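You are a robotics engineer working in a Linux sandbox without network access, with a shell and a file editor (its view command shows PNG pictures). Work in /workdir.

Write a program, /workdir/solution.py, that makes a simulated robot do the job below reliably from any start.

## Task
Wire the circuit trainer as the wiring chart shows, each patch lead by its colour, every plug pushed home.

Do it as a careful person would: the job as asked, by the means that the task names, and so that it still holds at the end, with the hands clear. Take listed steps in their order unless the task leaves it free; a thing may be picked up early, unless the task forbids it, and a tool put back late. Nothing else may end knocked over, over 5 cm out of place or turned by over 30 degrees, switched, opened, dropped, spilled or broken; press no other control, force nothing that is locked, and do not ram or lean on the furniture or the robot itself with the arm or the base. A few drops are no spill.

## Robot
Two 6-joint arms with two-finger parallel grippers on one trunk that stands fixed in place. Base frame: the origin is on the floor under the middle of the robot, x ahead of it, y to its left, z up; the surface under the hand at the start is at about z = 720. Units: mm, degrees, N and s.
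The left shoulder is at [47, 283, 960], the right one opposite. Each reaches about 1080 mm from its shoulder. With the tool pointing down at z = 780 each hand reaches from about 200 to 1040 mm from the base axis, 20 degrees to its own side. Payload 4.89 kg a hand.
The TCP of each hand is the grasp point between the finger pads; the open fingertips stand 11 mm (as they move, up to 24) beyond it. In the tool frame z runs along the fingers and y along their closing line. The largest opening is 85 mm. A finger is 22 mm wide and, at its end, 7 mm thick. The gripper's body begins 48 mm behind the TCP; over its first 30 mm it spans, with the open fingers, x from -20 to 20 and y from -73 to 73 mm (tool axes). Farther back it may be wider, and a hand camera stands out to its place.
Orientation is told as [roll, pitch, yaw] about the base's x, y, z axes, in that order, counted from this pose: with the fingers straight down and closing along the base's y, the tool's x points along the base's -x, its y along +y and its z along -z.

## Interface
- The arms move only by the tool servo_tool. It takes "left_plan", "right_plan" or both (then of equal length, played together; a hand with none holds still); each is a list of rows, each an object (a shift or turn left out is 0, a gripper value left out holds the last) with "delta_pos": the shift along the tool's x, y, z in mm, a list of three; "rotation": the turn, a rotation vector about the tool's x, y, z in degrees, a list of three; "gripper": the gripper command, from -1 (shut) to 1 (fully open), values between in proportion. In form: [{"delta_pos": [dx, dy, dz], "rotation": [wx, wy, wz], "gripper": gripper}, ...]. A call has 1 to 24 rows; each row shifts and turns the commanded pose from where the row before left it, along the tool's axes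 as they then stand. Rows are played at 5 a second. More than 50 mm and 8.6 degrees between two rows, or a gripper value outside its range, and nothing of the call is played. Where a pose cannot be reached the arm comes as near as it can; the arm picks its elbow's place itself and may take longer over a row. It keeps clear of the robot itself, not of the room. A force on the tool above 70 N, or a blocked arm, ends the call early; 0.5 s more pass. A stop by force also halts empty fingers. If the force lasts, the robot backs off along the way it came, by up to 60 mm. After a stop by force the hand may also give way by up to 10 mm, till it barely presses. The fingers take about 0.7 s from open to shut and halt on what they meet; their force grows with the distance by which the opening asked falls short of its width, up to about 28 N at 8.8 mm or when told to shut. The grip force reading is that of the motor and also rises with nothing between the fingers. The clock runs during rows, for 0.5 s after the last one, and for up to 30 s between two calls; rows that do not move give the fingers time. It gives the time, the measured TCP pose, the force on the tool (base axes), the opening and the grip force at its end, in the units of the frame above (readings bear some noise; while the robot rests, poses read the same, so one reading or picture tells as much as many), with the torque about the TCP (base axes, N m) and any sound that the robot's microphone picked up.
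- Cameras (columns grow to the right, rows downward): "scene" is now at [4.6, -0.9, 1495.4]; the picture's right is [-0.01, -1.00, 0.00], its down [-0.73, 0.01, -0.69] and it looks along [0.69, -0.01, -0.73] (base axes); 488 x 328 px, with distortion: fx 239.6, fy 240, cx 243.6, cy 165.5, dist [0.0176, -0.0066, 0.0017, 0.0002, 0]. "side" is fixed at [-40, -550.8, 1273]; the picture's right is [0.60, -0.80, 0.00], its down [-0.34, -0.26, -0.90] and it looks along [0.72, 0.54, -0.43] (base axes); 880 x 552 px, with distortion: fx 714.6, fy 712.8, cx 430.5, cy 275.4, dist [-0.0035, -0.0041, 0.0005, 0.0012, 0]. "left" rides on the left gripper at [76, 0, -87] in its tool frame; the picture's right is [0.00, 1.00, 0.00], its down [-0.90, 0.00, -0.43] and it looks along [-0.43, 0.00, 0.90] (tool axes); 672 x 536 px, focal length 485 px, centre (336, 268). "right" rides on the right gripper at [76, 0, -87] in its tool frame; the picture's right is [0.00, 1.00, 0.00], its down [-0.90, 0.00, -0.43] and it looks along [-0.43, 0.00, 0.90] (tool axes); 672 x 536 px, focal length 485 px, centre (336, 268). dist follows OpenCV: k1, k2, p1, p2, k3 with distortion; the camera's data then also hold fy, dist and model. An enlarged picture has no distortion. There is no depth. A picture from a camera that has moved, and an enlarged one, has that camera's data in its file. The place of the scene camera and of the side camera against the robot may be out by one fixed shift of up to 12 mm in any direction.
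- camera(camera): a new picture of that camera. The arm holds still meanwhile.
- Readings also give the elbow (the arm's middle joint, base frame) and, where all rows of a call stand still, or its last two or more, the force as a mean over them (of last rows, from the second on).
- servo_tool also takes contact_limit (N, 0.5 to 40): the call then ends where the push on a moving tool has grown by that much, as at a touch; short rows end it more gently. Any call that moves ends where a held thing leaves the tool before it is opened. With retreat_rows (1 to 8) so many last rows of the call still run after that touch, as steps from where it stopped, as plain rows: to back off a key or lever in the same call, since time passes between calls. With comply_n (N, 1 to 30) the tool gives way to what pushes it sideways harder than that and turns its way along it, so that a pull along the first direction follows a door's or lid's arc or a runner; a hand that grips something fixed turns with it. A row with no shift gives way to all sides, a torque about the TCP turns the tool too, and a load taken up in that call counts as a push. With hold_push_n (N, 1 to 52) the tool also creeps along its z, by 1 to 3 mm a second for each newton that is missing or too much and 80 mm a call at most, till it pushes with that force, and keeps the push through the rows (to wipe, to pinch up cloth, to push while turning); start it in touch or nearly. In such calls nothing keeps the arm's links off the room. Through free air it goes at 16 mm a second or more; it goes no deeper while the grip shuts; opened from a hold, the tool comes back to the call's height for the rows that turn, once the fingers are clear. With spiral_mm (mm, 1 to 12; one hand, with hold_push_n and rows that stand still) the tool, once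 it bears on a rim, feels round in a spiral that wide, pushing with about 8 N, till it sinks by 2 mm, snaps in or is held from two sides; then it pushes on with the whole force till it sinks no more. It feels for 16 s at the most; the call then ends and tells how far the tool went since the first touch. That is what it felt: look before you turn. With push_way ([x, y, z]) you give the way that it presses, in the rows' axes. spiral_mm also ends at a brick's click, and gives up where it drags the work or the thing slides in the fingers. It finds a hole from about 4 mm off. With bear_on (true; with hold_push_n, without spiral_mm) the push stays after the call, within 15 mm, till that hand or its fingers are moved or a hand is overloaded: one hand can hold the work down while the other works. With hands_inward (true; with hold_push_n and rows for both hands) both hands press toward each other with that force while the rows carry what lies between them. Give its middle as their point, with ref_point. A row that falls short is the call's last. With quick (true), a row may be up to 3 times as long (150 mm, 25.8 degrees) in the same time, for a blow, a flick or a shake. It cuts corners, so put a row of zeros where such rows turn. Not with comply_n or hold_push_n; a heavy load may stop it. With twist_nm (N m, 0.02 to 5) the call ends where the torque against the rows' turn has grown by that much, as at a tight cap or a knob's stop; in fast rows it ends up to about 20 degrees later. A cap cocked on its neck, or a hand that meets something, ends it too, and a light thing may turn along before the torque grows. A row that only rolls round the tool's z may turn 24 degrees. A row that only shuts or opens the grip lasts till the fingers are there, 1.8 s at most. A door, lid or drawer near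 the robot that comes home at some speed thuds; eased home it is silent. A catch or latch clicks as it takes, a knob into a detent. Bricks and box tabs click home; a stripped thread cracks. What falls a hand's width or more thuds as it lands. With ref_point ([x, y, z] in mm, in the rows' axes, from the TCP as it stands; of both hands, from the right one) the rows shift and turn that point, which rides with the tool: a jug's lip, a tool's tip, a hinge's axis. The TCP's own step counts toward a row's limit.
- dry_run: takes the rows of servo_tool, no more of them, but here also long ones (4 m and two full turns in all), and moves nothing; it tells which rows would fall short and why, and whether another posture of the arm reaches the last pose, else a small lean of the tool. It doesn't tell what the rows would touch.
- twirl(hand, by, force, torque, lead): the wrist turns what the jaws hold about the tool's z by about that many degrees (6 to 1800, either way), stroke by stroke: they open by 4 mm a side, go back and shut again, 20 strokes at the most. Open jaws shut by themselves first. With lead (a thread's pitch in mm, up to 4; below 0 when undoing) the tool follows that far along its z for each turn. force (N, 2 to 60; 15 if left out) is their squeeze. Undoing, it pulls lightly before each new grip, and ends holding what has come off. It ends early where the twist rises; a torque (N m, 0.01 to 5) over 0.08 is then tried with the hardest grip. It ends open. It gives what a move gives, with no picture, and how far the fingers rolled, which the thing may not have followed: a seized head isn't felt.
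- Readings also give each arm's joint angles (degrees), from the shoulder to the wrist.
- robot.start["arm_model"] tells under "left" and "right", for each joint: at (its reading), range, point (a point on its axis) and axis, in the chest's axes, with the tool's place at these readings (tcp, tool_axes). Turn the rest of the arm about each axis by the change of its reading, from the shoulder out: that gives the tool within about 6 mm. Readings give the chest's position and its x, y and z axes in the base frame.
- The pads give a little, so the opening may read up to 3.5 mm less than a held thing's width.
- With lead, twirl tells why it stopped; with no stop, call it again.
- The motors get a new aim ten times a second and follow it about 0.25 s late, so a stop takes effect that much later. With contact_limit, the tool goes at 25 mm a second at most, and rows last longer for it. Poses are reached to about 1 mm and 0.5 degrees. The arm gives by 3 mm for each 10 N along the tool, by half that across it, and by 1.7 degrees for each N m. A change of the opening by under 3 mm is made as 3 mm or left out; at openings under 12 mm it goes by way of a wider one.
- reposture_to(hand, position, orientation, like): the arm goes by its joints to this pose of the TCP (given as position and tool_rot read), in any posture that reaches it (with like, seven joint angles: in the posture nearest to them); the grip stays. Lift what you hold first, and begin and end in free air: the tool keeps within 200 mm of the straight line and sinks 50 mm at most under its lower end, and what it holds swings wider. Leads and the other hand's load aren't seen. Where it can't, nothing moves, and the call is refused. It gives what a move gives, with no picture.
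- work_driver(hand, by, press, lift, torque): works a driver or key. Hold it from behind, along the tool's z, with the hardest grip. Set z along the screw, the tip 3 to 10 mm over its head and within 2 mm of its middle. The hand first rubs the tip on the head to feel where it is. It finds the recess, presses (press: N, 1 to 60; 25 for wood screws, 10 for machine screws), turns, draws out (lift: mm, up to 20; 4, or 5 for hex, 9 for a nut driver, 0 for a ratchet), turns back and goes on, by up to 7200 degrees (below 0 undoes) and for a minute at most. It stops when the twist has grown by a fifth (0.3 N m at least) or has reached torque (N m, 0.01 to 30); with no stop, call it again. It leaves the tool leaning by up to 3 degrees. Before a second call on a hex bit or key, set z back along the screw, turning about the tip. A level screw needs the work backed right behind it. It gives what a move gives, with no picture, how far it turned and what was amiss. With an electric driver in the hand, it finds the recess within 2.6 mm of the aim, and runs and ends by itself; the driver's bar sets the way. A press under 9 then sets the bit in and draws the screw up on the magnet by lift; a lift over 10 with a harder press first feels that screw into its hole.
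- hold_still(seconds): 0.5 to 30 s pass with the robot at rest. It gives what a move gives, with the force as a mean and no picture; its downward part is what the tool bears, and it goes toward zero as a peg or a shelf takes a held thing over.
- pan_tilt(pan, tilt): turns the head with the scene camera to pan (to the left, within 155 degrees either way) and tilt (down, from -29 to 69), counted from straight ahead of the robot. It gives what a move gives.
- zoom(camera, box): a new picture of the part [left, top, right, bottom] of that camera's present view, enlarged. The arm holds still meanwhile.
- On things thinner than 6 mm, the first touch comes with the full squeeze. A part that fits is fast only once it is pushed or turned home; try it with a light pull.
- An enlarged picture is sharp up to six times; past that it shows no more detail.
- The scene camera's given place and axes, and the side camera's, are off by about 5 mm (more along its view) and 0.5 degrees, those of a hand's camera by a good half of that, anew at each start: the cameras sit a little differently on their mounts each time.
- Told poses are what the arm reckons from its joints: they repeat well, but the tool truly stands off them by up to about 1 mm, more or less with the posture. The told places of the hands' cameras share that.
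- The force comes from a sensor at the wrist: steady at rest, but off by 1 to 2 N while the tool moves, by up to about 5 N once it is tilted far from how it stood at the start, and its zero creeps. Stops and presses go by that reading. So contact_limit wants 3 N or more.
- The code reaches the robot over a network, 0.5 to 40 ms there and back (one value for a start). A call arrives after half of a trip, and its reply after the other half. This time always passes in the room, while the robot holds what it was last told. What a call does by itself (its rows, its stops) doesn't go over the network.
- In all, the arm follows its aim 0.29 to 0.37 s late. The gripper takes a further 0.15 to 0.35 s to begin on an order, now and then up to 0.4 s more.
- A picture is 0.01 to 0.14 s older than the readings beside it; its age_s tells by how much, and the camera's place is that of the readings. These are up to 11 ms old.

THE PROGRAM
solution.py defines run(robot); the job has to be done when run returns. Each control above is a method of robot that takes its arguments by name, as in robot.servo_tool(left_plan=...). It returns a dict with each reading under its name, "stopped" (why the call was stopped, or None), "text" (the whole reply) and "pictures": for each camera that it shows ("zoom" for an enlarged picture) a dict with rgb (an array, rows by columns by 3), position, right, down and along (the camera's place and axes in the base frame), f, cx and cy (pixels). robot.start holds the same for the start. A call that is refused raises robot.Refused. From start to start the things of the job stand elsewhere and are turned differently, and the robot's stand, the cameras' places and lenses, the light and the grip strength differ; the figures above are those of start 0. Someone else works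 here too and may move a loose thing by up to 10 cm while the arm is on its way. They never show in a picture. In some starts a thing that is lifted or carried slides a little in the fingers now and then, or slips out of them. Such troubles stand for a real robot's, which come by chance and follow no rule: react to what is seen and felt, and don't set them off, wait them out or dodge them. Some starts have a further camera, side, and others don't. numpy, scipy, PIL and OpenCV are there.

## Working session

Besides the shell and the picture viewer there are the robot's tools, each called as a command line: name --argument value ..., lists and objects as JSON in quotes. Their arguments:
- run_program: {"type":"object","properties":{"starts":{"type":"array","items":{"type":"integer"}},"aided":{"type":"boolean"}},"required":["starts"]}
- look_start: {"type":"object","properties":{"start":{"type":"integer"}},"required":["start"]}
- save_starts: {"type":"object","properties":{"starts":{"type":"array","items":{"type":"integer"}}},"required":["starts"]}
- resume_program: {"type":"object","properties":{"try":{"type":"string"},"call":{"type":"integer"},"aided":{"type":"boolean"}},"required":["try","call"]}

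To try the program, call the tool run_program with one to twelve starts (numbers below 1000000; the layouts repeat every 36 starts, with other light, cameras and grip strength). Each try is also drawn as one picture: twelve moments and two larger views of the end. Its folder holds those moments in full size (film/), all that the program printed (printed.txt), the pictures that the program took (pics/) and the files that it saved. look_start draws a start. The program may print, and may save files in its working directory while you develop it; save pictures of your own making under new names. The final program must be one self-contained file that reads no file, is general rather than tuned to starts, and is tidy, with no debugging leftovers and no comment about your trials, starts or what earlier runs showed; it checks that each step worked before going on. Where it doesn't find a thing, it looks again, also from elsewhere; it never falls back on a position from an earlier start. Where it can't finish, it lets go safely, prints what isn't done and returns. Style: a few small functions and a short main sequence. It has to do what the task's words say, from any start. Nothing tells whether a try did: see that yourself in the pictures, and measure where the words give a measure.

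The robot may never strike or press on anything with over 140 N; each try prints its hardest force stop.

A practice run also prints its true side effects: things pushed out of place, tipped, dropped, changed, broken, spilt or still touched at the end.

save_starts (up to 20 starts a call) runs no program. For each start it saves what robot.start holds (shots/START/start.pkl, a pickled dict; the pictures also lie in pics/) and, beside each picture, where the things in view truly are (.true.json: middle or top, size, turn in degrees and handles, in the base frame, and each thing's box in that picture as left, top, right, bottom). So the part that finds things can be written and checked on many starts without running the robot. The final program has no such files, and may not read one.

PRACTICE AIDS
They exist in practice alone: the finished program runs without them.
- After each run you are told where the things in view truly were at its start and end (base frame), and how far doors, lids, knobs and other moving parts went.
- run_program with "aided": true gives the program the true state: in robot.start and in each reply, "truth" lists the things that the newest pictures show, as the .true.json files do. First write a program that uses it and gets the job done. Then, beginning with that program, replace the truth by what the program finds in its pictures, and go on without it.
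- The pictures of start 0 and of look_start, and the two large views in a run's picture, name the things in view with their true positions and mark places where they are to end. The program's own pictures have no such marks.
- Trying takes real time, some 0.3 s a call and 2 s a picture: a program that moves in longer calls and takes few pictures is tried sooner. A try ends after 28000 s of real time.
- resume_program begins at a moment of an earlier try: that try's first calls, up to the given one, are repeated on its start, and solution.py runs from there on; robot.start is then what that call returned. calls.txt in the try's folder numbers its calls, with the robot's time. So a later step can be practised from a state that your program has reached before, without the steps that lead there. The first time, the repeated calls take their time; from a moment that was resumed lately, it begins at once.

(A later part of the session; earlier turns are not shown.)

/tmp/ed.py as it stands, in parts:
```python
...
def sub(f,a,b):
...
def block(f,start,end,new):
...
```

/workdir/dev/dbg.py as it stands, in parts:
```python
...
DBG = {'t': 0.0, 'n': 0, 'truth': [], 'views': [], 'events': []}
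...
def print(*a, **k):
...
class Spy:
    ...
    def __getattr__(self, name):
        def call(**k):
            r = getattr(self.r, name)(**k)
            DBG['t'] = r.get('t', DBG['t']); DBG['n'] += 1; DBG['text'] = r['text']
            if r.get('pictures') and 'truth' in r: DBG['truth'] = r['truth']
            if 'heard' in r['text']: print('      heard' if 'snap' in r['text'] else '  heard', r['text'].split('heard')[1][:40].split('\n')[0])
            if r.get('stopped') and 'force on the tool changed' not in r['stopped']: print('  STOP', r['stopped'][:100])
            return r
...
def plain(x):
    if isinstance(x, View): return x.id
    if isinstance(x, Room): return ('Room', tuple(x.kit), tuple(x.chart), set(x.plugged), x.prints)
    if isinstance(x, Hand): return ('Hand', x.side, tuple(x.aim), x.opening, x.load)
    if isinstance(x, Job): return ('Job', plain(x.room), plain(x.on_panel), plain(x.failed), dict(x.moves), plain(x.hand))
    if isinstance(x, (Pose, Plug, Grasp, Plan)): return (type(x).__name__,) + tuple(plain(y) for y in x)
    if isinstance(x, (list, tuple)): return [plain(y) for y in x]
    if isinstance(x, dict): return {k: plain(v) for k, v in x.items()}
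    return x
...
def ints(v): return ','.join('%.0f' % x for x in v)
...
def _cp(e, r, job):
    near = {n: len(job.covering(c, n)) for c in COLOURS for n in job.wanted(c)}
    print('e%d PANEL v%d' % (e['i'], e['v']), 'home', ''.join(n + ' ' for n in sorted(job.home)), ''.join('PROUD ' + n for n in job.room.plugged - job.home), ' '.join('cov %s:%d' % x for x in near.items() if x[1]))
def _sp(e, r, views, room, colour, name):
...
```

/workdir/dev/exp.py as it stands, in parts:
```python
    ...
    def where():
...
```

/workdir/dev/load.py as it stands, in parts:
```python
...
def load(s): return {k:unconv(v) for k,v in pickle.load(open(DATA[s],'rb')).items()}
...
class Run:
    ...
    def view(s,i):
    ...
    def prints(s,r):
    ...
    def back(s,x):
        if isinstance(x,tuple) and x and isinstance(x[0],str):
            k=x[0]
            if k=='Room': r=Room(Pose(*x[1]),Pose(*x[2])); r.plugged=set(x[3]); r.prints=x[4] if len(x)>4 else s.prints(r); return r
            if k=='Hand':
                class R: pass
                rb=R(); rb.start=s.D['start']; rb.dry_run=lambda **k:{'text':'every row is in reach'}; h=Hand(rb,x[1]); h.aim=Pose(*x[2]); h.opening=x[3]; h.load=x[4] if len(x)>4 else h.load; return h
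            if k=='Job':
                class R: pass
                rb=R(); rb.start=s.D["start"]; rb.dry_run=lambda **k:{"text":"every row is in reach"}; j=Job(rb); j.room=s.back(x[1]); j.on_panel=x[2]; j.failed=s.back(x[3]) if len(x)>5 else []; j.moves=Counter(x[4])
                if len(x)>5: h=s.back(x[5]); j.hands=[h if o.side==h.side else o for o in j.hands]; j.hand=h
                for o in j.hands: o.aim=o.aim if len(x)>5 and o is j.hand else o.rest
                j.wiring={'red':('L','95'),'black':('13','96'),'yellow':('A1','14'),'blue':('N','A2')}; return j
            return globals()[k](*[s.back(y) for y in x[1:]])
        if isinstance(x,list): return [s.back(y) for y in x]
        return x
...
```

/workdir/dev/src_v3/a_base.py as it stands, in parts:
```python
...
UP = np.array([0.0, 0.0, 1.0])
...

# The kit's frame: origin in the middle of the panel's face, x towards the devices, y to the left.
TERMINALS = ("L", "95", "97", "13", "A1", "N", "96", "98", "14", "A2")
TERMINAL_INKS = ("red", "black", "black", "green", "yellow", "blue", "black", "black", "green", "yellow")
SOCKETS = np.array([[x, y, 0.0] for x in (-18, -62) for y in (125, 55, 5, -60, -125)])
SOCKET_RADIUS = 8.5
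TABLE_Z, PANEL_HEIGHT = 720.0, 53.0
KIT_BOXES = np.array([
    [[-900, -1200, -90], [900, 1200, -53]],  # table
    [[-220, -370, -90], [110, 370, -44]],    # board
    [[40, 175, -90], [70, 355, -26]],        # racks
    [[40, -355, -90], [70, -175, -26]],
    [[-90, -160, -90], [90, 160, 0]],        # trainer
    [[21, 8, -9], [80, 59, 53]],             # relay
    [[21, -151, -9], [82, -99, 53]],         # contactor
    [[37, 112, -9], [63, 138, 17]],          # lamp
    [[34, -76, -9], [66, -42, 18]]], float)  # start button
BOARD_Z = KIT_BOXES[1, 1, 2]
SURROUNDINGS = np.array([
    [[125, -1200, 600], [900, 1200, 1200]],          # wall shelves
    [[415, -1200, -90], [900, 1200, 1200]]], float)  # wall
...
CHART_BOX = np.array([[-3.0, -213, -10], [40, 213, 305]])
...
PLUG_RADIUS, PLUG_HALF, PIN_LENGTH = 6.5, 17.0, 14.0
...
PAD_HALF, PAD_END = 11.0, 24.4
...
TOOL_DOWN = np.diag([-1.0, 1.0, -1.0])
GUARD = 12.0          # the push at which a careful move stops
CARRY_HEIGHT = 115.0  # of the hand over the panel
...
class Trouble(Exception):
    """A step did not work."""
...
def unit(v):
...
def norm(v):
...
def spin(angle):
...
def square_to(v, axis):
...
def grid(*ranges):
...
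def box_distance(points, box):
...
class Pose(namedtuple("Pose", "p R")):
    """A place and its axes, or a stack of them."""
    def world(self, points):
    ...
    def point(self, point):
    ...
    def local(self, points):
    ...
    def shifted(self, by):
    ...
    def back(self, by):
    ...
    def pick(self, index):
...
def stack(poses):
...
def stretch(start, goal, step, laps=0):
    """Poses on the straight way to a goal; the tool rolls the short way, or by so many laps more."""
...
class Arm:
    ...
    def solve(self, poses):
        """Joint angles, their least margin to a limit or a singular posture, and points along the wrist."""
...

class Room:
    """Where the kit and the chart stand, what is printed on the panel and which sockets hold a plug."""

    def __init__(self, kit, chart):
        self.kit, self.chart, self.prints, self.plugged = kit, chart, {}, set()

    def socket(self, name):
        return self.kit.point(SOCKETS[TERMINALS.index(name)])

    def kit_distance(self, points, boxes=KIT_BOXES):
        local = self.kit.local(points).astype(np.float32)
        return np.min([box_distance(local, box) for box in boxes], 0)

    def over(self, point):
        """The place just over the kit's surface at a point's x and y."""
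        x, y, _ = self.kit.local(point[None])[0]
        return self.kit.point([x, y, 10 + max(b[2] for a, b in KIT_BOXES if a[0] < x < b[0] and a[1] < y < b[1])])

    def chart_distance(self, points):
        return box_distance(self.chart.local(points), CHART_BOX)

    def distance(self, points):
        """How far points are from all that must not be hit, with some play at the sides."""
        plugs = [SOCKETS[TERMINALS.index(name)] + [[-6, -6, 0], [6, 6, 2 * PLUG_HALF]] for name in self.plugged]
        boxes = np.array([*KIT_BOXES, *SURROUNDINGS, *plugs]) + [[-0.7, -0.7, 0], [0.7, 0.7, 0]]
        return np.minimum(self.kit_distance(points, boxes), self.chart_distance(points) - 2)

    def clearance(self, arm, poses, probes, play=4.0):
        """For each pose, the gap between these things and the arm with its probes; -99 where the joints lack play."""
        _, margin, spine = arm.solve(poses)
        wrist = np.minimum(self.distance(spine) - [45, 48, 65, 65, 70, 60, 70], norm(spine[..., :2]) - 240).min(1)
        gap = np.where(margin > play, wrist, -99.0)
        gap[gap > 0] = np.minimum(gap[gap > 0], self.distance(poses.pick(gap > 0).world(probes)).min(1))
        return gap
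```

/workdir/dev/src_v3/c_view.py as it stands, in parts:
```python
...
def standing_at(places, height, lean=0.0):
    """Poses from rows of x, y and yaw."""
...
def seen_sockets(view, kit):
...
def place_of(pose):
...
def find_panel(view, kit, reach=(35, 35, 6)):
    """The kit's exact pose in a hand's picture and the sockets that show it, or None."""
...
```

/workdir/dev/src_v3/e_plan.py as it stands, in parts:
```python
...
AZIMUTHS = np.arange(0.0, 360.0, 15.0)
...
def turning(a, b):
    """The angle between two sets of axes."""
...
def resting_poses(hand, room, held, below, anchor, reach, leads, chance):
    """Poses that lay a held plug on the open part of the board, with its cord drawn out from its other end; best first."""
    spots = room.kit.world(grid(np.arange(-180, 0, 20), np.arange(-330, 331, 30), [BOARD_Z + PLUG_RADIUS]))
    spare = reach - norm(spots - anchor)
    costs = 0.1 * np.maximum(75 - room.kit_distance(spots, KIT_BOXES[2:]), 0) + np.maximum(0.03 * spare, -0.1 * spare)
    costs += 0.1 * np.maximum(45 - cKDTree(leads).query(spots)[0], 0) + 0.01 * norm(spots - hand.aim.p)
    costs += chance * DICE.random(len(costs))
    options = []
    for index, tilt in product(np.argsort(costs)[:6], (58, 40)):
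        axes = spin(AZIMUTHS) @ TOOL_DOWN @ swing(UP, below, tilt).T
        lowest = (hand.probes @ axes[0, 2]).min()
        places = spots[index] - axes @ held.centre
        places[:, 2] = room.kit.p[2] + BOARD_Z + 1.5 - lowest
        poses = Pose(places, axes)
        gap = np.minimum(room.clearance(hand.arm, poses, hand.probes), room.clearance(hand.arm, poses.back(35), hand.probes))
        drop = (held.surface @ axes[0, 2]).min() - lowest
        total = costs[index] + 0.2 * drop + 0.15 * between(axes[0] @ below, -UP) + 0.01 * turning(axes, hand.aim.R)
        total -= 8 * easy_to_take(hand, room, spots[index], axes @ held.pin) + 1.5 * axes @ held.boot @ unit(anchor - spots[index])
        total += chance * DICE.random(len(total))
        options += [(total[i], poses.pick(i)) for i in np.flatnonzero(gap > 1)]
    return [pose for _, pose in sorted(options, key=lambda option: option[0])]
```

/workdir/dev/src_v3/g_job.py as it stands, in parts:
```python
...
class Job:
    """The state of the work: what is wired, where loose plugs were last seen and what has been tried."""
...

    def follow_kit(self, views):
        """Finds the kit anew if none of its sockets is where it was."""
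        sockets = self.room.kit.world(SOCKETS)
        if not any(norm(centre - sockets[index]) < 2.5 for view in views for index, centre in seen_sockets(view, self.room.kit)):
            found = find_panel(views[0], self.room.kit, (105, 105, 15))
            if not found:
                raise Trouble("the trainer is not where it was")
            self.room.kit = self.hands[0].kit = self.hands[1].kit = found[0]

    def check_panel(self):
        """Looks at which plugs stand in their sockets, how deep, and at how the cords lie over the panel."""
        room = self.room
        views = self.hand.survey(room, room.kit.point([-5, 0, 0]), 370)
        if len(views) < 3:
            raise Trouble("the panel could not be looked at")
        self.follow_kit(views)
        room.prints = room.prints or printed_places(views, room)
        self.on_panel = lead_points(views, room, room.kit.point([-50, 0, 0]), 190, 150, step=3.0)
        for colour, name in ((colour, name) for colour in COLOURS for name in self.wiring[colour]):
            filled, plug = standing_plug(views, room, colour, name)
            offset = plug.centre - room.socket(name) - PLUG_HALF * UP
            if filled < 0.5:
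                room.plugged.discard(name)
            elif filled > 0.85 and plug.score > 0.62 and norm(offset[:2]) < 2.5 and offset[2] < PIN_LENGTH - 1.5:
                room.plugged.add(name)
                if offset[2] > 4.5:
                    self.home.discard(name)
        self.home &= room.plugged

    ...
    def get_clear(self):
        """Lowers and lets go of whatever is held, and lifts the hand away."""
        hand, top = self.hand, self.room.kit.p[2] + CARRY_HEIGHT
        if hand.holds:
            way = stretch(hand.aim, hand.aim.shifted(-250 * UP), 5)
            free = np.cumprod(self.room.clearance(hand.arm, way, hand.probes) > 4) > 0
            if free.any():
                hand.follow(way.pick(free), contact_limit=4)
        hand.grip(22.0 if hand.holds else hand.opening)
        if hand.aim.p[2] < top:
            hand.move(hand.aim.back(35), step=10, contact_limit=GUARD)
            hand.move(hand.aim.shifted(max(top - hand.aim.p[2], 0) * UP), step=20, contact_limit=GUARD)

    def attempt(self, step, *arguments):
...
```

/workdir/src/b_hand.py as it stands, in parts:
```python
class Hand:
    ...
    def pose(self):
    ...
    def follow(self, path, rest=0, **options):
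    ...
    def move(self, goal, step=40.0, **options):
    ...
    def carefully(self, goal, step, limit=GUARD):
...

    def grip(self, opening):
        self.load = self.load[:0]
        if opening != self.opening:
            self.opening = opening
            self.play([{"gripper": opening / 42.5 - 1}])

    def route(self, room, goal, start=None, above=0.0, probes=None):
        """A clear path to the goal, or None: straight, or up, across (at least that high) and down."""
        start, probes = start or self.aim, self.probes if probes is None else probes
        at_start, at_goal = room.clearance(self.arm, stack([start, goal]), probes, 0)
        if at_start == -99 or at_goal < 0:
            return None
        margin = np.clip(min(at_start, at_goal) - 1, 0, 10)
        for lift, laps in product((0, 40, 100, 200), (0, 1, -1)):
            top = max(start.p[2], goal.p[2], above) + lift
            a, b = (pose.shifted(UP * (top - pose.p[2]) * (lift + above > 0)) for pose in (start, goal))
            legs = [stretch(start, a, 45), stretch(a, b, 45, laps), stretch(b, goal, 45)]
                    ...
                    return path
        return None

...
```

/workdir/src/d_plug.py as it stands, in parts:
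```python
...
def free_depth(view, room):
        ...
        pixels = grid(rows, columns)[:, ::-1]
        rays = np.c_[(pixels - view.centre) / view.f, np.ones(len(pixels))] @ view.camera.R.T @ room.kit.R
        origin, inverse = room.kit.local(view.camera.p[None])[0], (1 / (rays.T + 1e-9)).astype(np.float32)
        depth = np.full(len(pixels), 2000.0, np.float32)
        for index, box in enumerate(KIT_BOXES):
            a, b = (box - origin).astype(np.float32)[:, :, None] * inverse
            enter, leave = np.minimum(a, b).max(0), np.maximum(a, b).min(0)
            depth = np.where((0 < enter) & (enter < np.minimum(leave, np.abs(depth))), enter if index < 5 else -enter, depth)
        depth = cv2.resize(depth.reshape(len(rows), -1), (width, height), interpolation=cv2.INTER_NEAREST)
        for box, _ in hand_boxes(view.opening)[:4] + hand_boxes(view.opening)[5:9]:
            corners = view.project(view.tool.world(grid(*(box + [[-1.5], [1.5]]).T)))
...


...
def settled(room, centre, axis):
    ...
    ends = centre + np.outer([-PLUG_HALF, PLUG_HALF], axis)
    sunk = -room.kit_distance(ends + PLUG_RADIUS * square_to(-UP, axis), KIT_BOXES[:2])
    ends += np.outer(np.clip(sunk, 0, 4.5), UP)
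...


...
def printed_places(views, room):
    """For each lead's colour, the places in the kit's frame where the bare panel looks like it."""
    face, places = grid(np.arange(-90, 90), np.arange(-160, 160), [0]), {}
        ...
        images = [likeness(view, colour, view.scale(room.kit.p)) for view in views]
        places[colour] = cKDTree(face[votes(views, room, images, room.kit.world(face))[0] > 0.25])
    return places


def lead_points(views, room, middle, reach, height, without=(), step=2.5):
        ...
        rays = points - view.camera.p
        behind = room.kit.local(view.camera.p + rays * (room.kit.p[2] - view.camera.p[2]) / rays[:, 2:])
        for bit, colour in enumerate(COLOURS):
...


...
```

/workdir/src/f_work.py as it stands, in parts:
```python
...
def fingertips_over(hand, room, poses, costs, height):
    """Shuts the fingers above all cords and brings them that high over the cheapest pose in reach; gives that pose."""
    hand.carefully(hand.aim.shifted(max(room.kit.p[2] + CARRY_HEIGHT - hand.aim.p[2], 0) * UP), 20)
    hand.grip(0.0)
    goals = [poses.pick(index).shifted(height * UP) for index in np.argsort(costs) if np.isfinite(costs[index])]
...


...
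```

```bash
cd /workdir && for s in 49 51 56 58; do echo == $s; grep -n -B14 -A8 "did not go home" runs/020_start$s/dbg.txt | cut -c1-150 | head -60; done
```

```text
== 49
10-  87.5 #80 e14 black v18+7 @111,225 79,205,-38 pin -1,10,0 s0.63  | 143,246,-46 pin 10,-0,-0 s0.55 
11-  87.5 #81 e16 PLAN l black 143,246,-46 -> None lean -90 cost 8.8/0.8 tilt 0
12-  95.1 #85     look e17 v25 [0.1 0.  0.2] ang 1 s0.74 
13- 100.0 #87       force [0.  0.2 0.5] z -84.3 w 12.9
14- 122.0 #91   laid at -108,294,-16 tilt 7
15- 137.4 #107 e19 blue v26+4 @-104,302 
16- 137.4 #107 e20 yellow v26+4 @-104,302 
17- 137.4 #107 e21 black v26+4 @-104,302 -96,297,-36 pin 2,-10,1 s0.63 
18- 137.4 #108 e23 PLAN l black -96,297,-36 -> 96 lean 44 cost 5.9/4.1 tilt 50
19- 146.2 #112     look e24 v30 [-0.6  0.6 -0.3] ang 1 s0.72 
20- 150.9 #114       force [ 4.9 -3.8 -0.3] z -75.6 w 12.9
21- 169.7 #118     look e25 v31 [1.6 0.2 1.6] ang 0 s0.49 
22- 181.1 #122   set in 96 pecks 1 at 1.4 -0.6 depth 15.9 boot -10,-2,-0
23- 188.1 #126       force [-1.5 -1.   0.3] z 56.1 w 0.0
24: 196.4 #130 Trying again: the plug did not go home in socket 96
25- 209.7 #145       stand L fill 0.35 s0.49 [-1.1  0.8 -0.8]
26- 209.7 #145       stand 96 fill 0.56 s0.55 [ 1.6 -0.9 -0.1]
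27- 209.7 #145       stand N fill 0.28 s0.52 [0.6 0.4 0.7]
28- 209.7 #145 e28 PANEL v32 home   cov 95:26
29- 219.0 #157 e37 blue v36+4 @-62,55 -241,205,33 pin -4,4,-8 s0.43 
30- 219.0 #157 e38 yellow v36+4 @-62,55 
31- 219.0 #157 e39 black v36+4 @-62,55 -49,74,6 pin -8,-6,1 s0.66 
32- 219.0 #158 e41 PLAN l black -49,74,6 -> None lean -105 cost 9.3/1.3 tilt 7
--
79- 493.6 #319 e79 PANEL v64 home 13 96   
80- 504.0 #331 e88 blue v68+4 @97,343 
81- 504.0 #331 e89 yellow v68+4 @97,343 
82- 504.0 #331 e90 red v68+4 @97,343 130,307,-46 pin -3,-10,0 s0.84  | 62,379,-45 pin -10,1,1 s0.82 
83- 504.0 #332 e92 PLAN l red 130,307,-46 -> L lean 29 cost 5.3/2.2 tilt 60
84- 512.0 #336     look e93 v72 [-0.1  0.5  0.2] ang 2 s0.92 
85- 516.5 #338       force [ 4.4 -3.7 -0.2] z -86.9 w 12.9
86- 535.2 #342     look e94 v73 [-0.3  0.4 -0.2] ang 1 s0.75 
87- 558.6 #355   set in L pecks 4 at 2.3 0.7 depth 7.2 boot -4,9,-0
88- 565.2 #359       force [-0.5 -1.1 -0.5] z 56.3 w 0.0
89- 571.6 #362       force [-5.3  0.3 23.8] z 5.5 w 0.0
90- 572.9 #363       force [-7.   0.4 32.4] z 4.9 w 0.0
91- 574.0 #364       force [-9.7  1.7 43.9] z 4.8 w 0.0
92- 575.0 #365       force [-11.1   2.4  49.9] z 4.7 w 0.0
93: 576.6 #366 Trying again: the plug did not go home in socket L
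94- 590.1 #381       stand L fill 1.00 s0.87 [ 0.7 -1.3  1.9]
95- 590.1 #381       stand 13 fill 1.00 s0.75 [ 0.7  0.5 -0.1]
96- 590.1 #381       stand 96 fill 1.00 s0.76 [ 0.6  0.6 -3.2]
97- 590.1 #381       stand N fill 0.23 s0.52 [0.7 0.1 1. ]
98- 590.1 #381 e97 PANEL v74 home 13 96  PROUD L 
99- 594.4 #383       force [ 0.3 -1.  -1. ] z 210.5 w 0.0
100- 610.6 #386       force [-4.6  0.6 18.5] z 3.9 w 0.0
101- 611.8 #387       force [-7.3  0.1 29. ] z 3.6 w 0.0
102- 613.0 #388       force [-8.7  0.5 39.2] z 3.5 w 0.0
103- 614.2 #389       force [-10.7   1.3  48.2] z 3.4 w 0.0
104- 615.8 #390       heard : snap
105: 615.8 #390 Trying again: the plug did not go home in socket L
106- 629.3 #405       stand L fill 1.00 s0.87 [ 0.5 -0.7 -1. ]
107- 629.3 #405       stand 13 fill 1.00 s0.77 [0.5 0.4 0. ]
108- 629.3 #405       stand 96 fill 1.00 s0.74 [ 0.5  0.5 -2.9]
109- 629.3 #405       stand N fill 0.21 s0.48 [ 1.1  0.6 -1.6]
110- 629.3 #405 e106 PANEL v78 home 13 96  PROUD L 
111- 633.7 #407       force [ 0.6 -0.9 -0.5] z 211.0 w 0.0
112- 649.9 #410       force [-3.7 -1.1 12.5] z -0.4 w 0.0
113- 651.1 #411       force [-6.8  0.8 23.1] z -0.5 w 0.0
== 51
107- 594.8 #364       stand 96 fill 1.00 s0.82 [ 0.6  0.2 -2.4]
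108- 594.8 #364       stand 14 fill 0.88 s0.90 [ 0.1  0.2 -1. ]
109- 594.8 #364 e109 PANEL v76 home 13 14 95 96 L   
110- 606.4 #376 e118 yellow v80+4 @55,-195 54,-193,-8 pin 0,-1,-10 s0.76 
111- 606.4 #377 e120 PLAN r yellow 54,-193,-8 -> A1 lean 14 cost 1.5/0.8 tilt 11
112- 617.0 #381     look e121 v84 [ 0.8 -0.3  0.6] ang 1 s0.93 
113- 621.9 #383       force [ 1.2 -1.   0.2] z -45.5 w 12.8
114- 632.6 #387     look e122 v85 [ 0.3 -0.1  0.8] ang 1 s0.62 
115- 643.2 #391   set in A1 pecks 1 at 1.2 -0.5 depth 9.5 boot -4,9,-0
116- 650.2 #395       force [ 0.3 -0.5 -0.6] z 56.9 w 0.0
117- 656.3 #398       force [-4.9 -1.4 24.2] z 5.3 w 0.0
118- 657.6 #399       force [-6.7 -2.8 34.7] z 5.2 w 0.0
119- 658.9 #400       force [-9.3 -3.7 45.7] z 5.1 w 0.0
120- 660.0 #401       force [-10.3  -4.   50.1] z 5.1 w 0.0
121: 661.7 #402 Trying again: the plug did not go home in socket A1
122- 675.9 #417       stand L fill 1.00 s0.76 [ 0.4 -0.3 -1.8]
123- 675.9 #417       stand 95 fill 1.00 s0.93 [ 0.4 -0.1 -1.3]
124- 675.9 #417       stand 13 fill 0.96 s0.92 [ 0.9 -0.1 -1.3]
125- 675.9 #417       stand 96 fill 1.00 s0.81 [ 0.6 -0.  -2.3]
126- 675.9 #417       stand A1 fill 0.95 s0.78 [0.6 1.3 1.1]
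127- 675.9 #417       stand 14 fill 0.89 s0.90 [ 0.5  0.2 -0.9]
128- 675.9 #417 e125 PANEL v86 home 13 14 95 96 L  PROUD A1 
129- 680.1 #419       force [-0.4 -0.2 -0.2] z 197.8 w 0.0
== 56
168-1096.7 #692 e171 PANEL v123 home 13 14 95 96 L   
169-1101.2 #694     drift [ 1.3 -1.1  0.5]
170-1107.5 #704 e180 yellow v127+4 @-76,-247 -98,-241,-37 pin -8,6,-0 s0.79 
171-1107.5 #705 e182 PLAN r yellow -98,-241,-37 -> A1 lean 29 cost 3.2/1.7 tilt 57
172-1114.6 #708     drift [-1.1 -1.1 -0.6]
173-1114.6 #709     look e183 v131 [0.1 0.  0.3] ang 1 s0.91 
174-1119.7 #711       force [1.1 0.3 1.6] z -77.9 w 12.8
175-1132.9 #715     look e184 v132 [-0.3 -0.1 -0.3] ang 0 s0.58 
176-1143.5 #719   set in A1 pecks 1 at 1.5 -0.2 depth 8.6 boot -4,9,0
177-1150.6 #723       force [0.4 0.6 0.1] z 56.8 w 0.0
178-1157.2 #726       force [-4.  -1.3 26.7] z 5.7 w 0.0
179-1158.4 #727       force [-6.9 -2.7 38. ] z 5.5 w 0.0
180-1159.7 #728       force [-8.8 -3.6 47.1] z 5.4 w 0.0
181-1160.7 #729       force [-9.5 -4.  51.6] z 5.3 w 0.0
182:1162.4 #730 Trying again: the plug did not go home in socket A1
183-1176.4 #745       stand L fill 1.00 s0.82 [-0.3 -0.8 -0.9]
184-1176.4 #745       stand 95 fill 1.00 s0.80 [ 0.  -0.2 -0.7]
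185-1176.4 #745       stand 13 fill 0.94 s0.92 [ 0.1  0.6 -1.5]
186-1176.4 #745       stand 96 fill 1.00 s0.78 [ 0.7  0.1 -1.8]
187-1176.4 #745       stand A1 fill 0.98 s0.77 [0.4 1.5 1.8]
188-1176.4 #745       stand 14 fill 0.97 s0.87 [ 0.3  0.3 -1. ]
189-1176.4 #745 e187 PANEL v133 home 13 14 95 96 L  PROUD A1 
190-1180.4 #747       force [ 0.8 -0.7  1.3] z 198.0 w 0.0
191-1200.0 #750       force [-4.5 -1.8 26. ] z 5.3 w 0.0
192-1201.3 #751       force [-5.7 -3.5 36.4] z 4.9 w 0.0
193-1202.6 #752       force [-8.4 -5.1 48.6] z 4.8 w 0.0
194-1203.6 #753       force [-9.9 -5.6 52.3] z 4.8 w 0.0
195:1205.3 #754 Trying again: the plug did not go home in socket A1
196-1219.5 #769       stand L fill 1.00 s0.85 [-0.4 -0.4 -1.6]
197-1219.5 #769       stand 95 fill 1.00 s0.79 [ 0.1  0.  -1.4]
198-1219.5 #769       stand 13 fill 0.93 s0.90 [ 0.   0.7 -1.5]
199-1219.5 #769       stand 96 fill 1.00 s0.75 [ 0.7  0.3 -2.4]
200-1219.5 #769       stand A1 fill 0.97 s0.77 [0.6 1.6 1.1]
201-1219.5 #769       stand 14 fill 0.99 s0.87 [ 0.3  0.4 -1.3]
202-1219.5 #769 e196 PANEL v137 home 13 14 95 96 L  PROUD A1 
203-1223.6 #771       force [ 0.3 -0.3  1.8] z 198.2 w 0.0
== 58
147- 870.6 #553       stand 96 fill 1.00 s0.82 [ 0.7  0.3 -2.8]
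148- 870.6 #553       stand A1 fill 0.97 s0.89 [-0.2 -0.6 -2.1]
149- 870.6 #553       stand 14 fill 0.92 s0.89 [-0.1 -0.1 -2. ]
150- 870.6 #553 e152 PANEL v112 home 13 14 95 96 A1 L   cov N:1
151- 881.4 #565 e161 blue v116+4 @1,-305 -79,-254,-38 pin -1,10,0 s0.84  | 84,-344,-36 pin 1,10,1 s0.83 
152- 881.4 #566 e163 PLAN r blue -79,-254,-38 -> A2 lean 29 cost 7.2/4.6 tilt 60
153- 890.5 #570     look e164 v120 [-0.4 -0.2  0. ] ang 2 s0.93 
154- 895.3 #572       force [-2.   0.9  0.8] z -79.1 w 13.3
155- 909.5 #577     look e165 v121 [ 3.2 -1.8  5.5] ang 1 s0.63 
156- 933.8 #590   set in A2 pecks 4 at 2.3 0.7 depth 8.0 boot -10,3,-0
157- 940.7 #594       force [-0.7  1.  -0.6] z 56.5 w 0.0
158- 947.3 #597       force [-7.3 -1.7 29.4] z 5.9 w 0.0
159- 948.6 #598       force [-9.6 -2.9 41.5] z 5.9 w 0.0
160- 949.9 #599       force [-11.   -0.5  48.7] z 5.8 w 0.0
161: 951.4 #600 Trying again: the plug did not go home in socket A2
162- 963.4 #611     drift [-0.6  1.  -1.1]
163- 965.6 #615       stand L fill 1.00 s0.72 [-0.  -0.6 -0.7]
164- 965.6 #615       stand 95 fill 1.00 s0.78 [ 0.4 -0.2 -1.3]
165- 965.6 #615       stand 13 fill 0.96 s0.95 [ 0.7  0.2 -1.9]
166- 965.6 #615       stand 96 fill 1.00 s0.80 [ 0.5  0.  -2.7]
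167- 965.6 #615       stand A1 fill 0.96 s0.88 [-0.  -0.5 -1.9]
168- 965.6 #615       stand 14 fill 0.91 s0.90 [ 0.1 -0.2 -2. ]
169- 965.6 #615       stand A2 fill 1.00 s0.92 [ 0.4 -0.2  5.7]
```

```bash
cd /workdir && head -c 5200 runs/020_start52/dbg.txt | cut -c1-140; echo; sed -n 165,200p runs/020_start52/calls.txt | cut -c1-200
```

```text
  62.8 #56       stand 96 fill 0.36 s0.43 [ 0.7 -0.9 -1.3]
  62.8 #56 e0 PANEL v14 home   
  79.4 #70 e9 blue v18+4 @60,290 
  79.4 #70 e10 red v18+4 @60,290 56,335,-11 pin -0,0,-10 s0.86  | 56,290,-11 pin -0,0,-10 s0.83 
  79.4 #70 e11 yellow v18+4 @60,290 
  79.4 #70 e12 black v18+4 @60,290 -5,253,-38 pin 2,10,-0 s0.72  | 79,220,-33 pin -1,9,3 s0.57 
  79.4 #71 e14 PLAN l black -5,253,-38 -> 96 lean 59 cost 8.4/6.0 tilt 30
  88.8 #75     look e15 v22 [0.5 0.6 0.4] ang 0 s0.98 
  93.6 #77       force [-1.  -0.8  1.2] z -74.3 w 12.7
 110.8 #82     look e16 v23 [3.  0.2 1.8] ang 0 s0.96 
 141.6 #98   set in 96 pecks 5 at 0.8 0.9 depth 4.6 boot -7,7,0
 149.3 #102       force [-0.6 -1.1 -0.1] z 57.4 w 0.0
 158.3 #106 Trying again: the plug did not go home in socket 96
 168.2 #114     drift [ 1.7 -0.6 -0.1]
 173.4 #121       stand 96 fill 0.39 s0.37 [-0.1 -0.4 -2.9]
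 173.4 #121 e19 PANEL v24 home   
 183.3 #133 e28 blue v28+4 @-62,55 
 183.3 #133 e29 yellow v28+4 @-62,55 
 183.3 #133 e30 black v28+4 @-62,55 -78,84,16 pin -6,-2,-8 s0.86  | 79,202,-29 pin -3,-8,5 s0.67 
 183.3 #134 e32 PLAN l black -78,84,16 -> 13 lean 29 cost 4.6/0.8 tilt 33
 193.2 #138     look e33 v32 [ 0.2 -0.3  0.3] ang 2 s0.95 
 198.4 #140       force [-0.9 -1.3  0.4] z -24.2 w 12.7
 210.3 #144     look e34 v33 [-0.3  0.2 -0.4] ang 0 s0.67 
 221.5 #148       heard : snap
 221.5 #148       force [-2.8  2.1 12.2] z -23.1 w 12.7
 221.5 #148   set in 13 pecks 1 at 1.1 0.2 depth 14.6 boot 9,4,0
 229.7 #152       force [0.2 0.1 0.4] z 57.9 w 0.0
 233.2 #154     drift [-0.5 -0.7  1.6]
 236.3 #155       force [-1.9 -1.2 13.1] z -0.6 w 0.0
 237.6 #156       force [-4.9 -0.2 23.5] z -0.7 w 0.0
 250.8 #170       stand 13 fill 1.00 s0.92 [ 1.2 -0.1 -1.6]
 250.8 #170       stand 96 fill 0.38 s0.36 [ 0.1 -0.5 -3.1]
 250.8 #170 e37 PANEL v34 home 13   
 262.4 #182 e46 blue v38+4 @56,145 
 262.4 #182 e47 yellow v38+4 @56,145 
 262.4 #182 e48 black v38+4 @56,145 77,178,-32 pin 1,9,-4 s0.55 
 272.8 #192 e50 black v38+7 @77,178 77,178,-32 pin 1,9,-4 s0.48 
 272.8 #193 e52 PLAN l black 77,178,-32 -> None slack 21 cost 11.6/3.6 tilt 28
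 284.2 #198       force [ 0.6 -1.1  0.3] z -63.6 w 2.4
 300.9 #201 Trying again: the left hand did not arrive (stopped in row 9 (left hand): the force on the tool changed by as much as was asked;
 315.2 #208     drift [-1.6  1.4  0.9]
 322.4 #218       stand L fill 0.36 s0.43 [-2.4 -0.5 -0.9]
 322.4 #218       stand 13 fill 1.00 s0.89 [-0.   0.9 -1.2]
 322.4 #218       stand 96 fill 0.43 s0.33 [-0.8 -0.9 -1.4]
 322.4 #218       stand N fill 0.28 s0.42 [-2.   0.9 -2.8]
 322.4 #218 e53 PANEL v45 home  PROUD 13 cov 95:18
 326.6 #220       force [-0.3 -0.5  0.3] z 195.1 w 0.0
 339.3 #223       force [-1.  -0.2 10.7] z -0.6 w 0.0
 340.6 #224       force [-3.4  1.6 21.2] z -0.8 w 0.0
 353.3 #238       stand L fill 0.35 s0.41 [-2.5 -0.5 -0.8]
 353.3 #238       stand 13 fill 1.00 s0.87 [-0.   0.8 -1.2]
 353.3 #238       stand 96 fill 0.46 s0.33 [-0.6 -0.9 -1.6]
 353.3 #238       stand N fill 0.24 s0.40 [-1.8  0.9 -2.6]
 353.3 #238 e62 PANEL v49 home 13   cov L:1 cov 95:17
 364.8 #250 e71 blue v53+4 @77,178 
 364.8 #250 e72 yellow v53+4 @77,178 
 364.8 #250 e73 black v53+4 @77,178 -7,8,48 pin 1,8,6 s0.42 
 374.4 #260 e75 black v53+7 @-7,8 
 385.3 #272 e77 blue v60+4 @130,110 
 385.3 #272 e78 yellow v60+4 @130,110 
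 385.3 #272 e79 black v60+4 @130,110 
 397.1 #284 e81 blue v64+4 @60,290 
 397.1 #284 e82 yellow v64+4 @60,290 
 397.1 #284 e83 black v64+4 @60,290 185,194,-11 pin 6,1,-8 s0.34 
 408.6 #294 e85 black v64+7 @185,194 
 422.1 #306 e87 blue v71+4 @200,340 
 422.1 #306 e88 yellow v71+4 @200,340 
 422.1 #306 e89 black v71+4 @200,340 
 426.6 #308     drift [ 0.7 -0.9 -1.9]
 433.2 #318 e91 blue v75+4 @-120,260 
 433.2 #318 e92 yellow v75+4 @-120,260 
 433.2 #318 e93 black v75+4 @-120,260 
 448.7 #332 e95 blue v79+4 @-79,0 
 448.7 #332 e96 yellow v79+4 @-79,0 
 448.7 #332 e97 black v79+4 @-79,0 -103,40,-36 pin -1,10,-1 s0.53 
 458.3 #342 e99 black v79+7 @-103,40 -103,40,-37 pin -1,10,-1 s0.62 
 458.3 #343 e101 PLAN r black -103,40,-37 -> None slack 61 cost 16.0/5.5 tilt 23
 474.3 #349       force [-0.8 -0.5  1.9] z -28.4 w 2.4
 479.8 #352 Trying again: the right hand did not arrive (stopped in row 2 (right hand): the force on the tool changed by as much as was aske
 497.6 #360     drift [0.3 0.6 1.6]
 504.8 #370       stand 13 fill 1.00 s0.87 [-1.2  1.8 -1.1]
 504.8 #370       stand 96 fill 0.29 s0.47 [-2.5 -2.4 -1.2]
 504.8 #370 e102 PANEL v86 home  PROUD 13 cov 95:16
 509.2 #372       force [-0.3 -0.9  0.4] z 167.0 w 0.0
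 526.7 #375       force [-3.2 -2.4 15.3] z -0.0 w 0.0
 528.0 #376       force [-3.6 -3.4 25. ] z -0.1 w 0.0
 533.4 #380     drift [-0.4 -1.5 -0.5]
 540.6 #390       stand 13 fill 1.00 s0.83 [-1.3  1.8 -0.7]
 540.6 #390       stand 96 fill 0.28 s0.51 [-2.5 -2.2 -1.5]
 540.6 #390 e111 PANEL v90 home 13   cov 95:14 cov N:1
 546.5 #392     drift [ 0.  -0.1 -1.6]
 556.1 #404 e120 blue v94+4 @-104,39 -244,192,30 pin 4,-5,8 s0.40 
 556.1 #404 e121 yellow v94+4 @-104,39

165 245.7 s dry_run
166 248.6 s servo_tool
167 248.6 s camera
168 248.7 s dry_run
169 250.8 s servo_tool
170 250.8 s camera
171 252.3 s dry_run
172 254.7 s servo_tool
173 254.7 s camera
174 254.7 s dry_run
175 256.9 s servo_tool
176 256.9 s camera
177 256.9 s dry_run
178 259.8 s servo_tool
179 259.9 s camera
180 259.9 s dry_run
181 262.4 s servo_tool
182 262.4 s camera
183 264.8 s dry_run
184 264.8 s dry_run
185 267.6 s servo_tool
186 267.6 s camera
187 267.6 s dry_run
188 270.0 s servo_tool
189 270.0 s camera
190 270.0 s dry_run
191 272.8 s servo_tool
192 272.8 s camera
193 275.4 s dry_run
194 277.1 s servo_tool
195 277.1 s dry_run
196 279.4 s servo_tool
197 282.9 s servo_tool
198 284.2 s servo_tool
199 286.4 s servo_tool
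200 286.6 s dry_run
```

```bash
cd /workdir && cat dev/t_kit.py; grep -c "" runs/020_start5*/dbg.txt; grep -h "Trying" runs/019*/dbg.txt runs/020_start{49,50,51,53,54,56,57,58,59,60}/dbg.txt | sed 's/.*Trying again: //' | cut -c1-70 | sed 's/[0-9.]\+ N//' | sort | uniq -c | sort -rn
```

```text
exec(open('/workdir/dev/load.py').read())
R=Run(sys.argv[1]); last=None
for e in R.events:
    if e['name']=='check_panel' and e['t']<float(sys.argv[2]):
        room=R.back(e['args'])[0].room; out=[]
        for k in range(4):
            v=R.view(e['v']+k)
            f=find_panel(v,room.kit,(35,35,9))
            out.append('%s n%d'%((place_of(f[0])-place_of(room.kit)).round(1),len(f[1])) if f else '-')
        print(int(e['t']),v.side[0],place_of(room.kit).round(1),' '.join(out))
runs/020_start50/dbg.txt:204
runs/020_start51/dbg.txt:259
runs/020_start52/dbg.txt:1591
runs/020_start53/dbg.txt:259
runs/020_start54/dbg.txt:270
runs/020_start55/dbg.txt:363
runs/020_start56/dbg.txt:306
runs/020_start57/dbg.txt:220
runs/020_start58/dbg.txt:229
runs/020_start59/dbg.txt:257
     15 the fingers did not close on the plug
      3 the plug did not go home in socket A1
      2 the plug did not go home in socket L
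      2 the fingers met something on their way to the plug
      1 there is no clear way for the right hand
      1 the right hand was stopped in row 5 (right hand): the held thing left 
      1 the plug did not go home in socket N
      1 the plug did not go home in socket A2
      1 the plug did not go home in socket 96
      1 the plug did not go home in socket 95
      1 the pin did not find socket A1
      1 the left hand was stopped in row 5 (left hand): the held thing left th
```

```bash
cd /workdir && cat > /tmp/e1.py <<'EOF'
import sys; sys.path.insert(0,'/workdir/dev')
from ed import *
block('a_base.py',"# The kit's frame: origin","SURROUNDINGS = ",'''# The kit's frame: origin in the middle of the panel's face, x towards the devices, y to the left.
# The trainer stands loose on its board; the panel's frame, which is the kit's at first, slides with it.
TERMINALS = ("L", "95", "97", "13", "A1", "N", "96", "98", "14", "A2")
TERMINAL_INKS = ("red", "black", "black", "green", "yellow", "blue", "black", "black", "green", "yellow")
SOCKETS = np.array([[x, y, 0.0] for x in (-18, -62) for y in (125, 55, 5, -60, -125)])
SOCKET_RADIUS = 8.5
TABLE_Z, PANEL_HEIGHT, BOARD_Z = 720.0, 53.0, -44.0
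BOARD_BOXES = np.array([
    [[-900, -1200, -90], [900, 1200, -PANEL_HEIGHT]],  # table
    [[-220, -370, -90], [110, 370, BOARD_Z]],          # board
    [[40, 175, -90], [70, 355, -26]],                  # racks
    [[40, -355, -90], [70, -175, -26]]])
TRAINER_BOXES = np.array([
    [[-90, -160, -90], [90, 160, 0]],        # case
    [[21, 8, -9], [80, 59, 53]],             # relay
    [[21, -151, -9], [82, -99, 53]],         # contactor
    [[37, 112, -9], [63, 138, 17]],          # lamp
    [[34, -76, -9], [66, -42, 18]]], float)  # start button
''')
block('a_base.py','class Room:','    def clearance(','''class Room:
    """Where the kit, its panel and the chart stand, what is printed on the panel and which sockets hold a plug."""

    def __init__(self, kit, chart):
        self.kit, self.chart, self.prints, self.plugged = kit, chart, {}, set()
        self.slid = Pose(np.zeros(3), np.eye(3))

    @property
    def panel(self):
        return Pose(self.kit.point(self.slid.p), self.kit.R @ self.slid.R)

    def socket(self, name):
        return self.panel.point(SOCKETS[TERMINALS.index(name)])

    def kit_distance(self, points, fixed=BOARD_BOXES, loose=TRAINER_BOXES):
        """How far points are from these boxes of the kit and of the trainer."""
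        on_kit, on_panel = (frame.local(points).astype(np.float32) for frame in (self.kit, self.panel))
        return np.min([box_distance(on_kit, box) for box in fixed] + [box_distance(on_panel, box) for box in loose], 0)

    def over(self, point):
        """The place just over the kit's surface at a point's x and y."""
        column = np.array([[point[0], point[1], z] for z in np.arange(TABLE_Z, TABLE_Z + 130)])
        return column[np.argmax(self.kit_distance(column) > 0)] + 10 * UP

    def chart_distance(self, points):
        return box_distance(self.chart.local(points), CHART_BOX)

    def distance(self, points):
        """How far points are from all that must not be hit, with some play at the sides."""
        plugs = [SOCKETS[TERMINALS.index(name)] + [[-6, -6, 0], [6, 6, 2 * PLUG_HALF]] for name in self.plugged]
        play = np.array([[-0.7, -0.7, 0], [0.7, 0.7, 0]])
        fixed, loose = np.array([*BOARD_BOXES, *SURROUNDINGS]) + play, np.array([*TRAINER_BOXES, *plugs]) + play
        return np.minimum(self.kit_distance(points, fixed, loose), self.chart_distance(points) - 2)

''')
sub('a_base.py','''        """For each pose, the gap between these things and the arm with its probes; -99 where the joints lack play."""''','''        """For each pose, the gap between these things and the arm with its probes; far below 0 where the joints lack play."""''')
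sub('a_base.py',"gap = np.where(margin > play, wrist, -99.0)","gap = np.where(margin > play, wrist, margin - 200)")
sub('b_hand.py',"if at_start == -99 or at_goal < 0:","if at_start < -100 or at_goal < 0:")
sub('b_hand.py','''    def grip(self, opening):''','''    def rise(self, height):
        """Lifts the hand to that height, or as far as its joints have play."""
        path = stretch(self.aim, self.aim.shifted((height - self.aim.p[2]) * UP), 10)
        free = np.cumprod(self.arm.solve(path)[1] > 3) > 0
        if height > self.aim.p[2] and free.any():
            self.follow(path.pick(free), contact_limit=GUARD)

    def get_free(self, room):
        """Moves the hand a little way out of a place from which no clear way starts."""
        shifts = 60 * unit(grid([-1, 0, 1], [-1, 0, 1], [0, 1]))
        poses = stack([self.aim.shifted(shift) for shift in shifts] + [stretch(self.aim, self.rest, 60).pick(0)])
        if room.clearance(self.arm, stack([self.aim]), self.probes, 2)[0] < 3:
            self.move(poses.pick(np.argmax(room.clearance(self.arm, poses, self.probes))), step=10, contact_limit=GUARD)

    def grip(self, opening):''')
# depth
block('d_plug.py',"        rays = np.c_[(pixels - view.centre)","        depth = cv2.resize(",'''        rays = np.c_[(pixels - view.centre) / view.f, np.ones(len(pixels))] @ view.camera.R.T
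        depth = np.full(len(pixels), 2000.0, np.float32)
        for frame, boxes in ((room.kit, BOARD_BOXES), (room.panel, TRAINER_BOXES)):
            origin, inverse = frame.local(view.camera.p[None])[0], (1 / (frame.R.T @ rays.T + 1e-9)).astype(np.float32)
            for box in boxes:
                a, b = (box - origin).astype(np.float32)[:, :, None] * inverse
                enter, leave = np.minimum(a, b).max(0), np.maximum(a, b).min(0)
                depth = np.where((0 < enter) & (enter < np.minimum(leave, np.abs(depth))), -enter if box[1, 2] > 0 else enter, depth)
''')
sub('d_plug.py',"square_to(-UP, axis), KIT_BOXES[:2])","square_to(-UP, axis), BOARD_BOXES[:2], [])")
sub('d_plug.py',"the places in the kit's frame where","the places in the panel's frame where")
sub('d_plug.py',"images, room.kit.world(face))","images, room.panel.world(face))")
sub('d_plug.py',"behind = room.kit.local(","behind = room.panel.local(")
sub('e_plan.py',"room.kit_distance(spots, KIT_BOXES[2:])","room.kit_distance(spots, BOARD_BOXES[2:])")
block('g_job.py','    def follow_kit(','    def check_panel(','''    def follow_trainer(self, views):
        """Finds where the trainer now stands, since a tug on a cord can slide it."""
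        room = self.room
        for reach in ((14, 14, 3), (105, 105, 15)):
            found = [find_panel(view, room.panel, reach) for view in views]
            places = [place_of(sighting[0]) for sighting in found if sighting]
            if len(places) > 1:
                panel = standing_at(np.median(places, 0), room.kit.p[2])
                if norm(panel.world(SOCKETS) - room.panel.world(SOCKETS)).max() > 0.9:
                    room.slid = Pose(room.kit.local(panel.p[None])[0], room.kit.R.T @ panel.R)
                return
        if not any(seen_sockets(view, room.panel) for view in views):
            raise Trouble("the trainer is not where it was")

''')
sub('g_job.py',"self.follow_kit(views)","self.follow_trainer(views)")
sub('g_job.py',"room.kit.point([-5, 0, 0]), 370","room.panel.point([-5, 0, 0]), 370")
sub('g_job.py',"room.kit.point([-50, 0, 0]), 190","room.panel.point([-50, 0, 0]), 190")
sub('g_job.py','''            hand.move(hand.aim.shifted(max(top - hand.aim.p[2], 0) * UP), step=20, contact_limit=GUARD)
''','''        hand.rise(top)
        hand.get_free(self.room)
''')
sub('f_work.py','''    hand.carefully(hand.aim.shifted(max(room.kit.p[2] + CARRY_HEIGHT - hand.aim.p[2], 0) * UP), 20)
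''','''    hand.rise(room.kit.p[2] + CARRY_HEIGHT)
''')
EOF
python /tmp/e1.py && grep -n "KIT_BOXES\|-99" src/*.py dev/dbg.py dev/load.py
cat > /tmp/t_follow.py <<'EOF'
exec(open('/workdir/dev/load.py').read())
for name in sys.argv[1:]:
    R=Run(name); out=[]
    for e in R.events:
        if e['name']=='check_panel' and e['t']<1500:
            room=R.back(e['args'])[0].room; pl=[]; t0=time.time()
            for k in range(4):
                v=R.view(e['v']+k)
                f=find_panel(v,room.kit,(14,14,3))
                if f: pl.append(place_of(f[0]))
            if len(pl)>1:
                P=standing_at(np.median(pl,0),room.kit.p[2])
                out.append('%s%d:%.1f'%(v.side[0],len(pl),norm(P.world(SOCKETS)-room.kit.world(SOCKETS)).max()))
            else: out.append('n%d'%len(pl))
    print(name[4:],' '.join(out),'%.1fs'%(time.time()-t0))
EOF
python /tmp/t_follow.py 020_start{49,50,51,53,54,55,56,57,58,59,60} 019_start4{3,4,5,6,7,8}
```

```text
src/a_base.py:38:    [[21, -151, -9], [82, -99, 53]],         # contactor
start49 r4:0.4 l4:0.6 l4:0.4 l4:0.5 l4:0.6 l4:0.6 l4:0.7 l4:0.7 r4:0.9 r4:0.8 r4:1.0 r4:1.0 r4:0.8 r4:1.0 1.9s
start50 r4:0.1 l4:0.1 l4:0.2 l4:0.2 l4:0.3 r4:0.3 r4:0.3 r4:0.3 r4:0.4 r4:0.4 r4:0.5 1.8s
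start51 r4:0.1 l4:0.2 l4:0.3 l4:0.3 l4:0.2 l4:0.1 r4:0.3 r4:0.4 r4:0.6 r4:0.5 r4:0.6 r4:0.6 r4:0.7 r4:0.5 r4:0.9 1.9s
start53 r4:0.2 l4:0.1 l4:0.3 l4:0.1 l4:0.1 l4:0.1 l4:0.1 r4:0.3 r4:0.3 r4:0.3 r4:0.4 r4:0.4 r4:0.5 r4:0.4 r4:0.5 1.9s
start54 r4:0.2 l4:0.1 l4:0.1 l4:0.3 l4:0.3 r4:0.3 r4:0.2 r4:0.4 r4:0.4 l4:0.4 l4:6.9 l4:7.2 l4:7.0 l4:6.8 1.9sTraceback (most recent call last):
  File "/tmp/t_follow.py", line 8, in <module>
    v=R.view(e['v']+k)
  File "<string>", line 37, in view
IndexError: list index out of range
```

```bash
cd /workdir && sed -i 's/).max() > 0.9:/).max() > 0.5:/' src/g_job.py && sed -i "s/if isinstance(x, Room): return ('Room', tuple(x.kit), tuple(x.chart), set(x.plugged), x.prints)/if isinstance(x, Room): return ('Room', tuple(x.kit), tuple(x.chart), set(x.plugged), x.prints, tuple(x.slid))/" dev/dbg.py && python - <<'EOF'
s=open('/workdir/dev/load.py').read()
s=s.replace("else s.prints(r); return r","else s.prints(r); r.slid=Pose(*x[5]) if len(x)>5 else r.slid; return r")
open('/workdir/dev/load.py','w').write(s)
s=open('/workdir/dev/dbg.py').read()
s=s.replace("""            r = getattr(self.r, name)(**k)
""","""            if DBG['t'] > 4200: raise RuntimeError('too long')
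            r = getattr(self.r, name)(**k)
""")
s=s.replace("' '.join('cov %s:%d' % x for x in near.items() if x[1]))","' '.join('cov %s:%d' % x for x in near.items() if x[1]), 'slid ' + ints(place_of(job.room.slid)) if norm(job.room.slid.p) > 1.5 else '')")
open('/workdir/dev/dbg.py','w').write(s)
EOF
cat > dev/exp.py <<'EOF'
def restore(robot, name, call, home=None):
    """Job as it was at the last check_panel/best_plan/carry_out before that call."""
    D = pickle.load(open('/workdir/runs/%s/dbg.pkl' % name, 'rb'))
    def back(x):
        if isinstance(x, tuple) and x and isinstance(x[0], str):
            if x[0] in ('Job', 'Hand', 'Room'): return x
            return globals()[x[0]](*[back(y) for y in x[1:]])
        return [back(y) for y in x] if isinstance(x, list) else x
    jobs = [e for e in D['events'] if e['args'] and isinstance(e['args'][0], tuple) and e['args'][0][0] == 'Job']
    e = [e for e in jobs if e['n'] <= call][-1]; J = e['args'][0]
    rb = Spy(robot); now = robot.start
    rb.start = dict(D['start'], pictures=pickle.load(open('/workdir/shots/0/start.pkl', 'rb'))['pictures'])
    job = Job(rb); r = J[1]
    room = job.room = Room(Pose(*r[1]), Pose(*r[2])); room.plugged = set(r[3]); room.prints = r[4]
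    if len(r) > 5: room.slid = Pose(*r[5])
    for h in job.hands:
        h.reply = now; h.aim = h.pose; h.opening = 0.0 if h.width < 14.5 else float(round(h.width))
        v = [v for v in D['views'] if v['side'] == h.side][8]; told, cam = Pose(*v['told']), Pose(*v['camera'])
        h.mount = np.r_[told.local(cam.p[None])[0], Rotation.from_matrix(told.R.T @ cam.R).as_rotvec(degrees=True)]; h.white = v['white']
        own = [x['args'][0] for x in jobs if x['args'][0][5][1] == h.side]
        h.kit = Pose(*own[0][1][1]) if own else room.kit
        if J[5][1] == h.side: job.hand = h
    job.on_panel = J[2]; job.moves = Counter(J[4]); job.home = set(room.plugged if home is None else home)
    job.wiring = {'red': ('L', '95'), 'black': ('13', '96'), 'yellow': ('A1', '14'), 'blue': ('N', 'A2')}
    DBG['n'] = call
    plans = [x for x in D['events'] if x['name'] == 'carry_out' and x['n'] <= call]
    plan = back(plans[-1]['args'][2]) if plans else None
    if plan: plan = plan._replace(hand=[h for h in job.hands if h.side == plan.hand[1]][0])
    return job, plan
def run(robot):
    try: body(robot)
    except Exception: print(traceback.format_exc()); builtins.print(traceback.format_exc()[-600:])
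    pickle.dump(dict(DBG, start={k: v for k, v in START.items() if k != 'pictures'}), open('dbg.pkl', 'wb'))
START = {}
EOF
cat > dev/exp1.py <<'EOF'
def body(robot):
    job, plan = restore(robot, '020_start56', 723)
    hand, room = job.hand, job.room; START.update(hand.robot.start)
    top = room.socket('A1') + (2 * PLUG_HALF + PAD_END - 0.3) * UP
    hand.opening = 0.0
    poses = Pose(np.tile(top, (len(AZIMUTHS), 1)), spin(AZIMUTHS) @ TOOL_DOWN)
    home = fingertips_over(hand, room, poses, 0.02 * turning(poses.R, hand.aim.R), 24)
    f0 = hand.force
    def rep(tag): builtins.print(tag, 'F', (hand.force - f0).round(1), 'T', hand.reply[hand.side + '_torque'], 'p', (hand.pose.p - top).round(1), 'aim', (hand.aim.p - top).round(1), 'tilt', (hand.pose.R[:2, 2] * 57.3).round(1), 'snap' in hand.reply['text'])
    builtins.print('y axis', home.R[:, 1])
    hand.move(home.shifted(-6 * UP), step=3, rest=1); rep('a')
    for k in range(2):
        hand.move(hand.aim.shifted(-3.5 * UP), step=2.5, rest=1); rep('down')
    for k in range(5):
        f = hand.force - f0
        hand.move(hand.aim.shifted(0.12 * f * [1, 1, 0] - UP * np.clip((48 - f[2]) / 3.3, 0, 3)), step=2.5, rest=1); rep('side')
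        if hand.pose.p[2] - top[2] < 0.5: break
    hand.move(home.shifted(45 * UP), step=15)
EOF
dev/mk.sh "dev/exp.py dev/exp1.py"; sed -n 720,727p runs/020_start56/calls.txt
```

```text
720 1144.7 s servo_tool
721 1146.8 s servo_tool
722 1149.3 s servo_tool
723 1150.6 s servo_tool
724 1150.6 s dry_run
725 1154.3 s servo_tool
726 1157.2 s servo_tool
727 1158.4 s servo_tool
```

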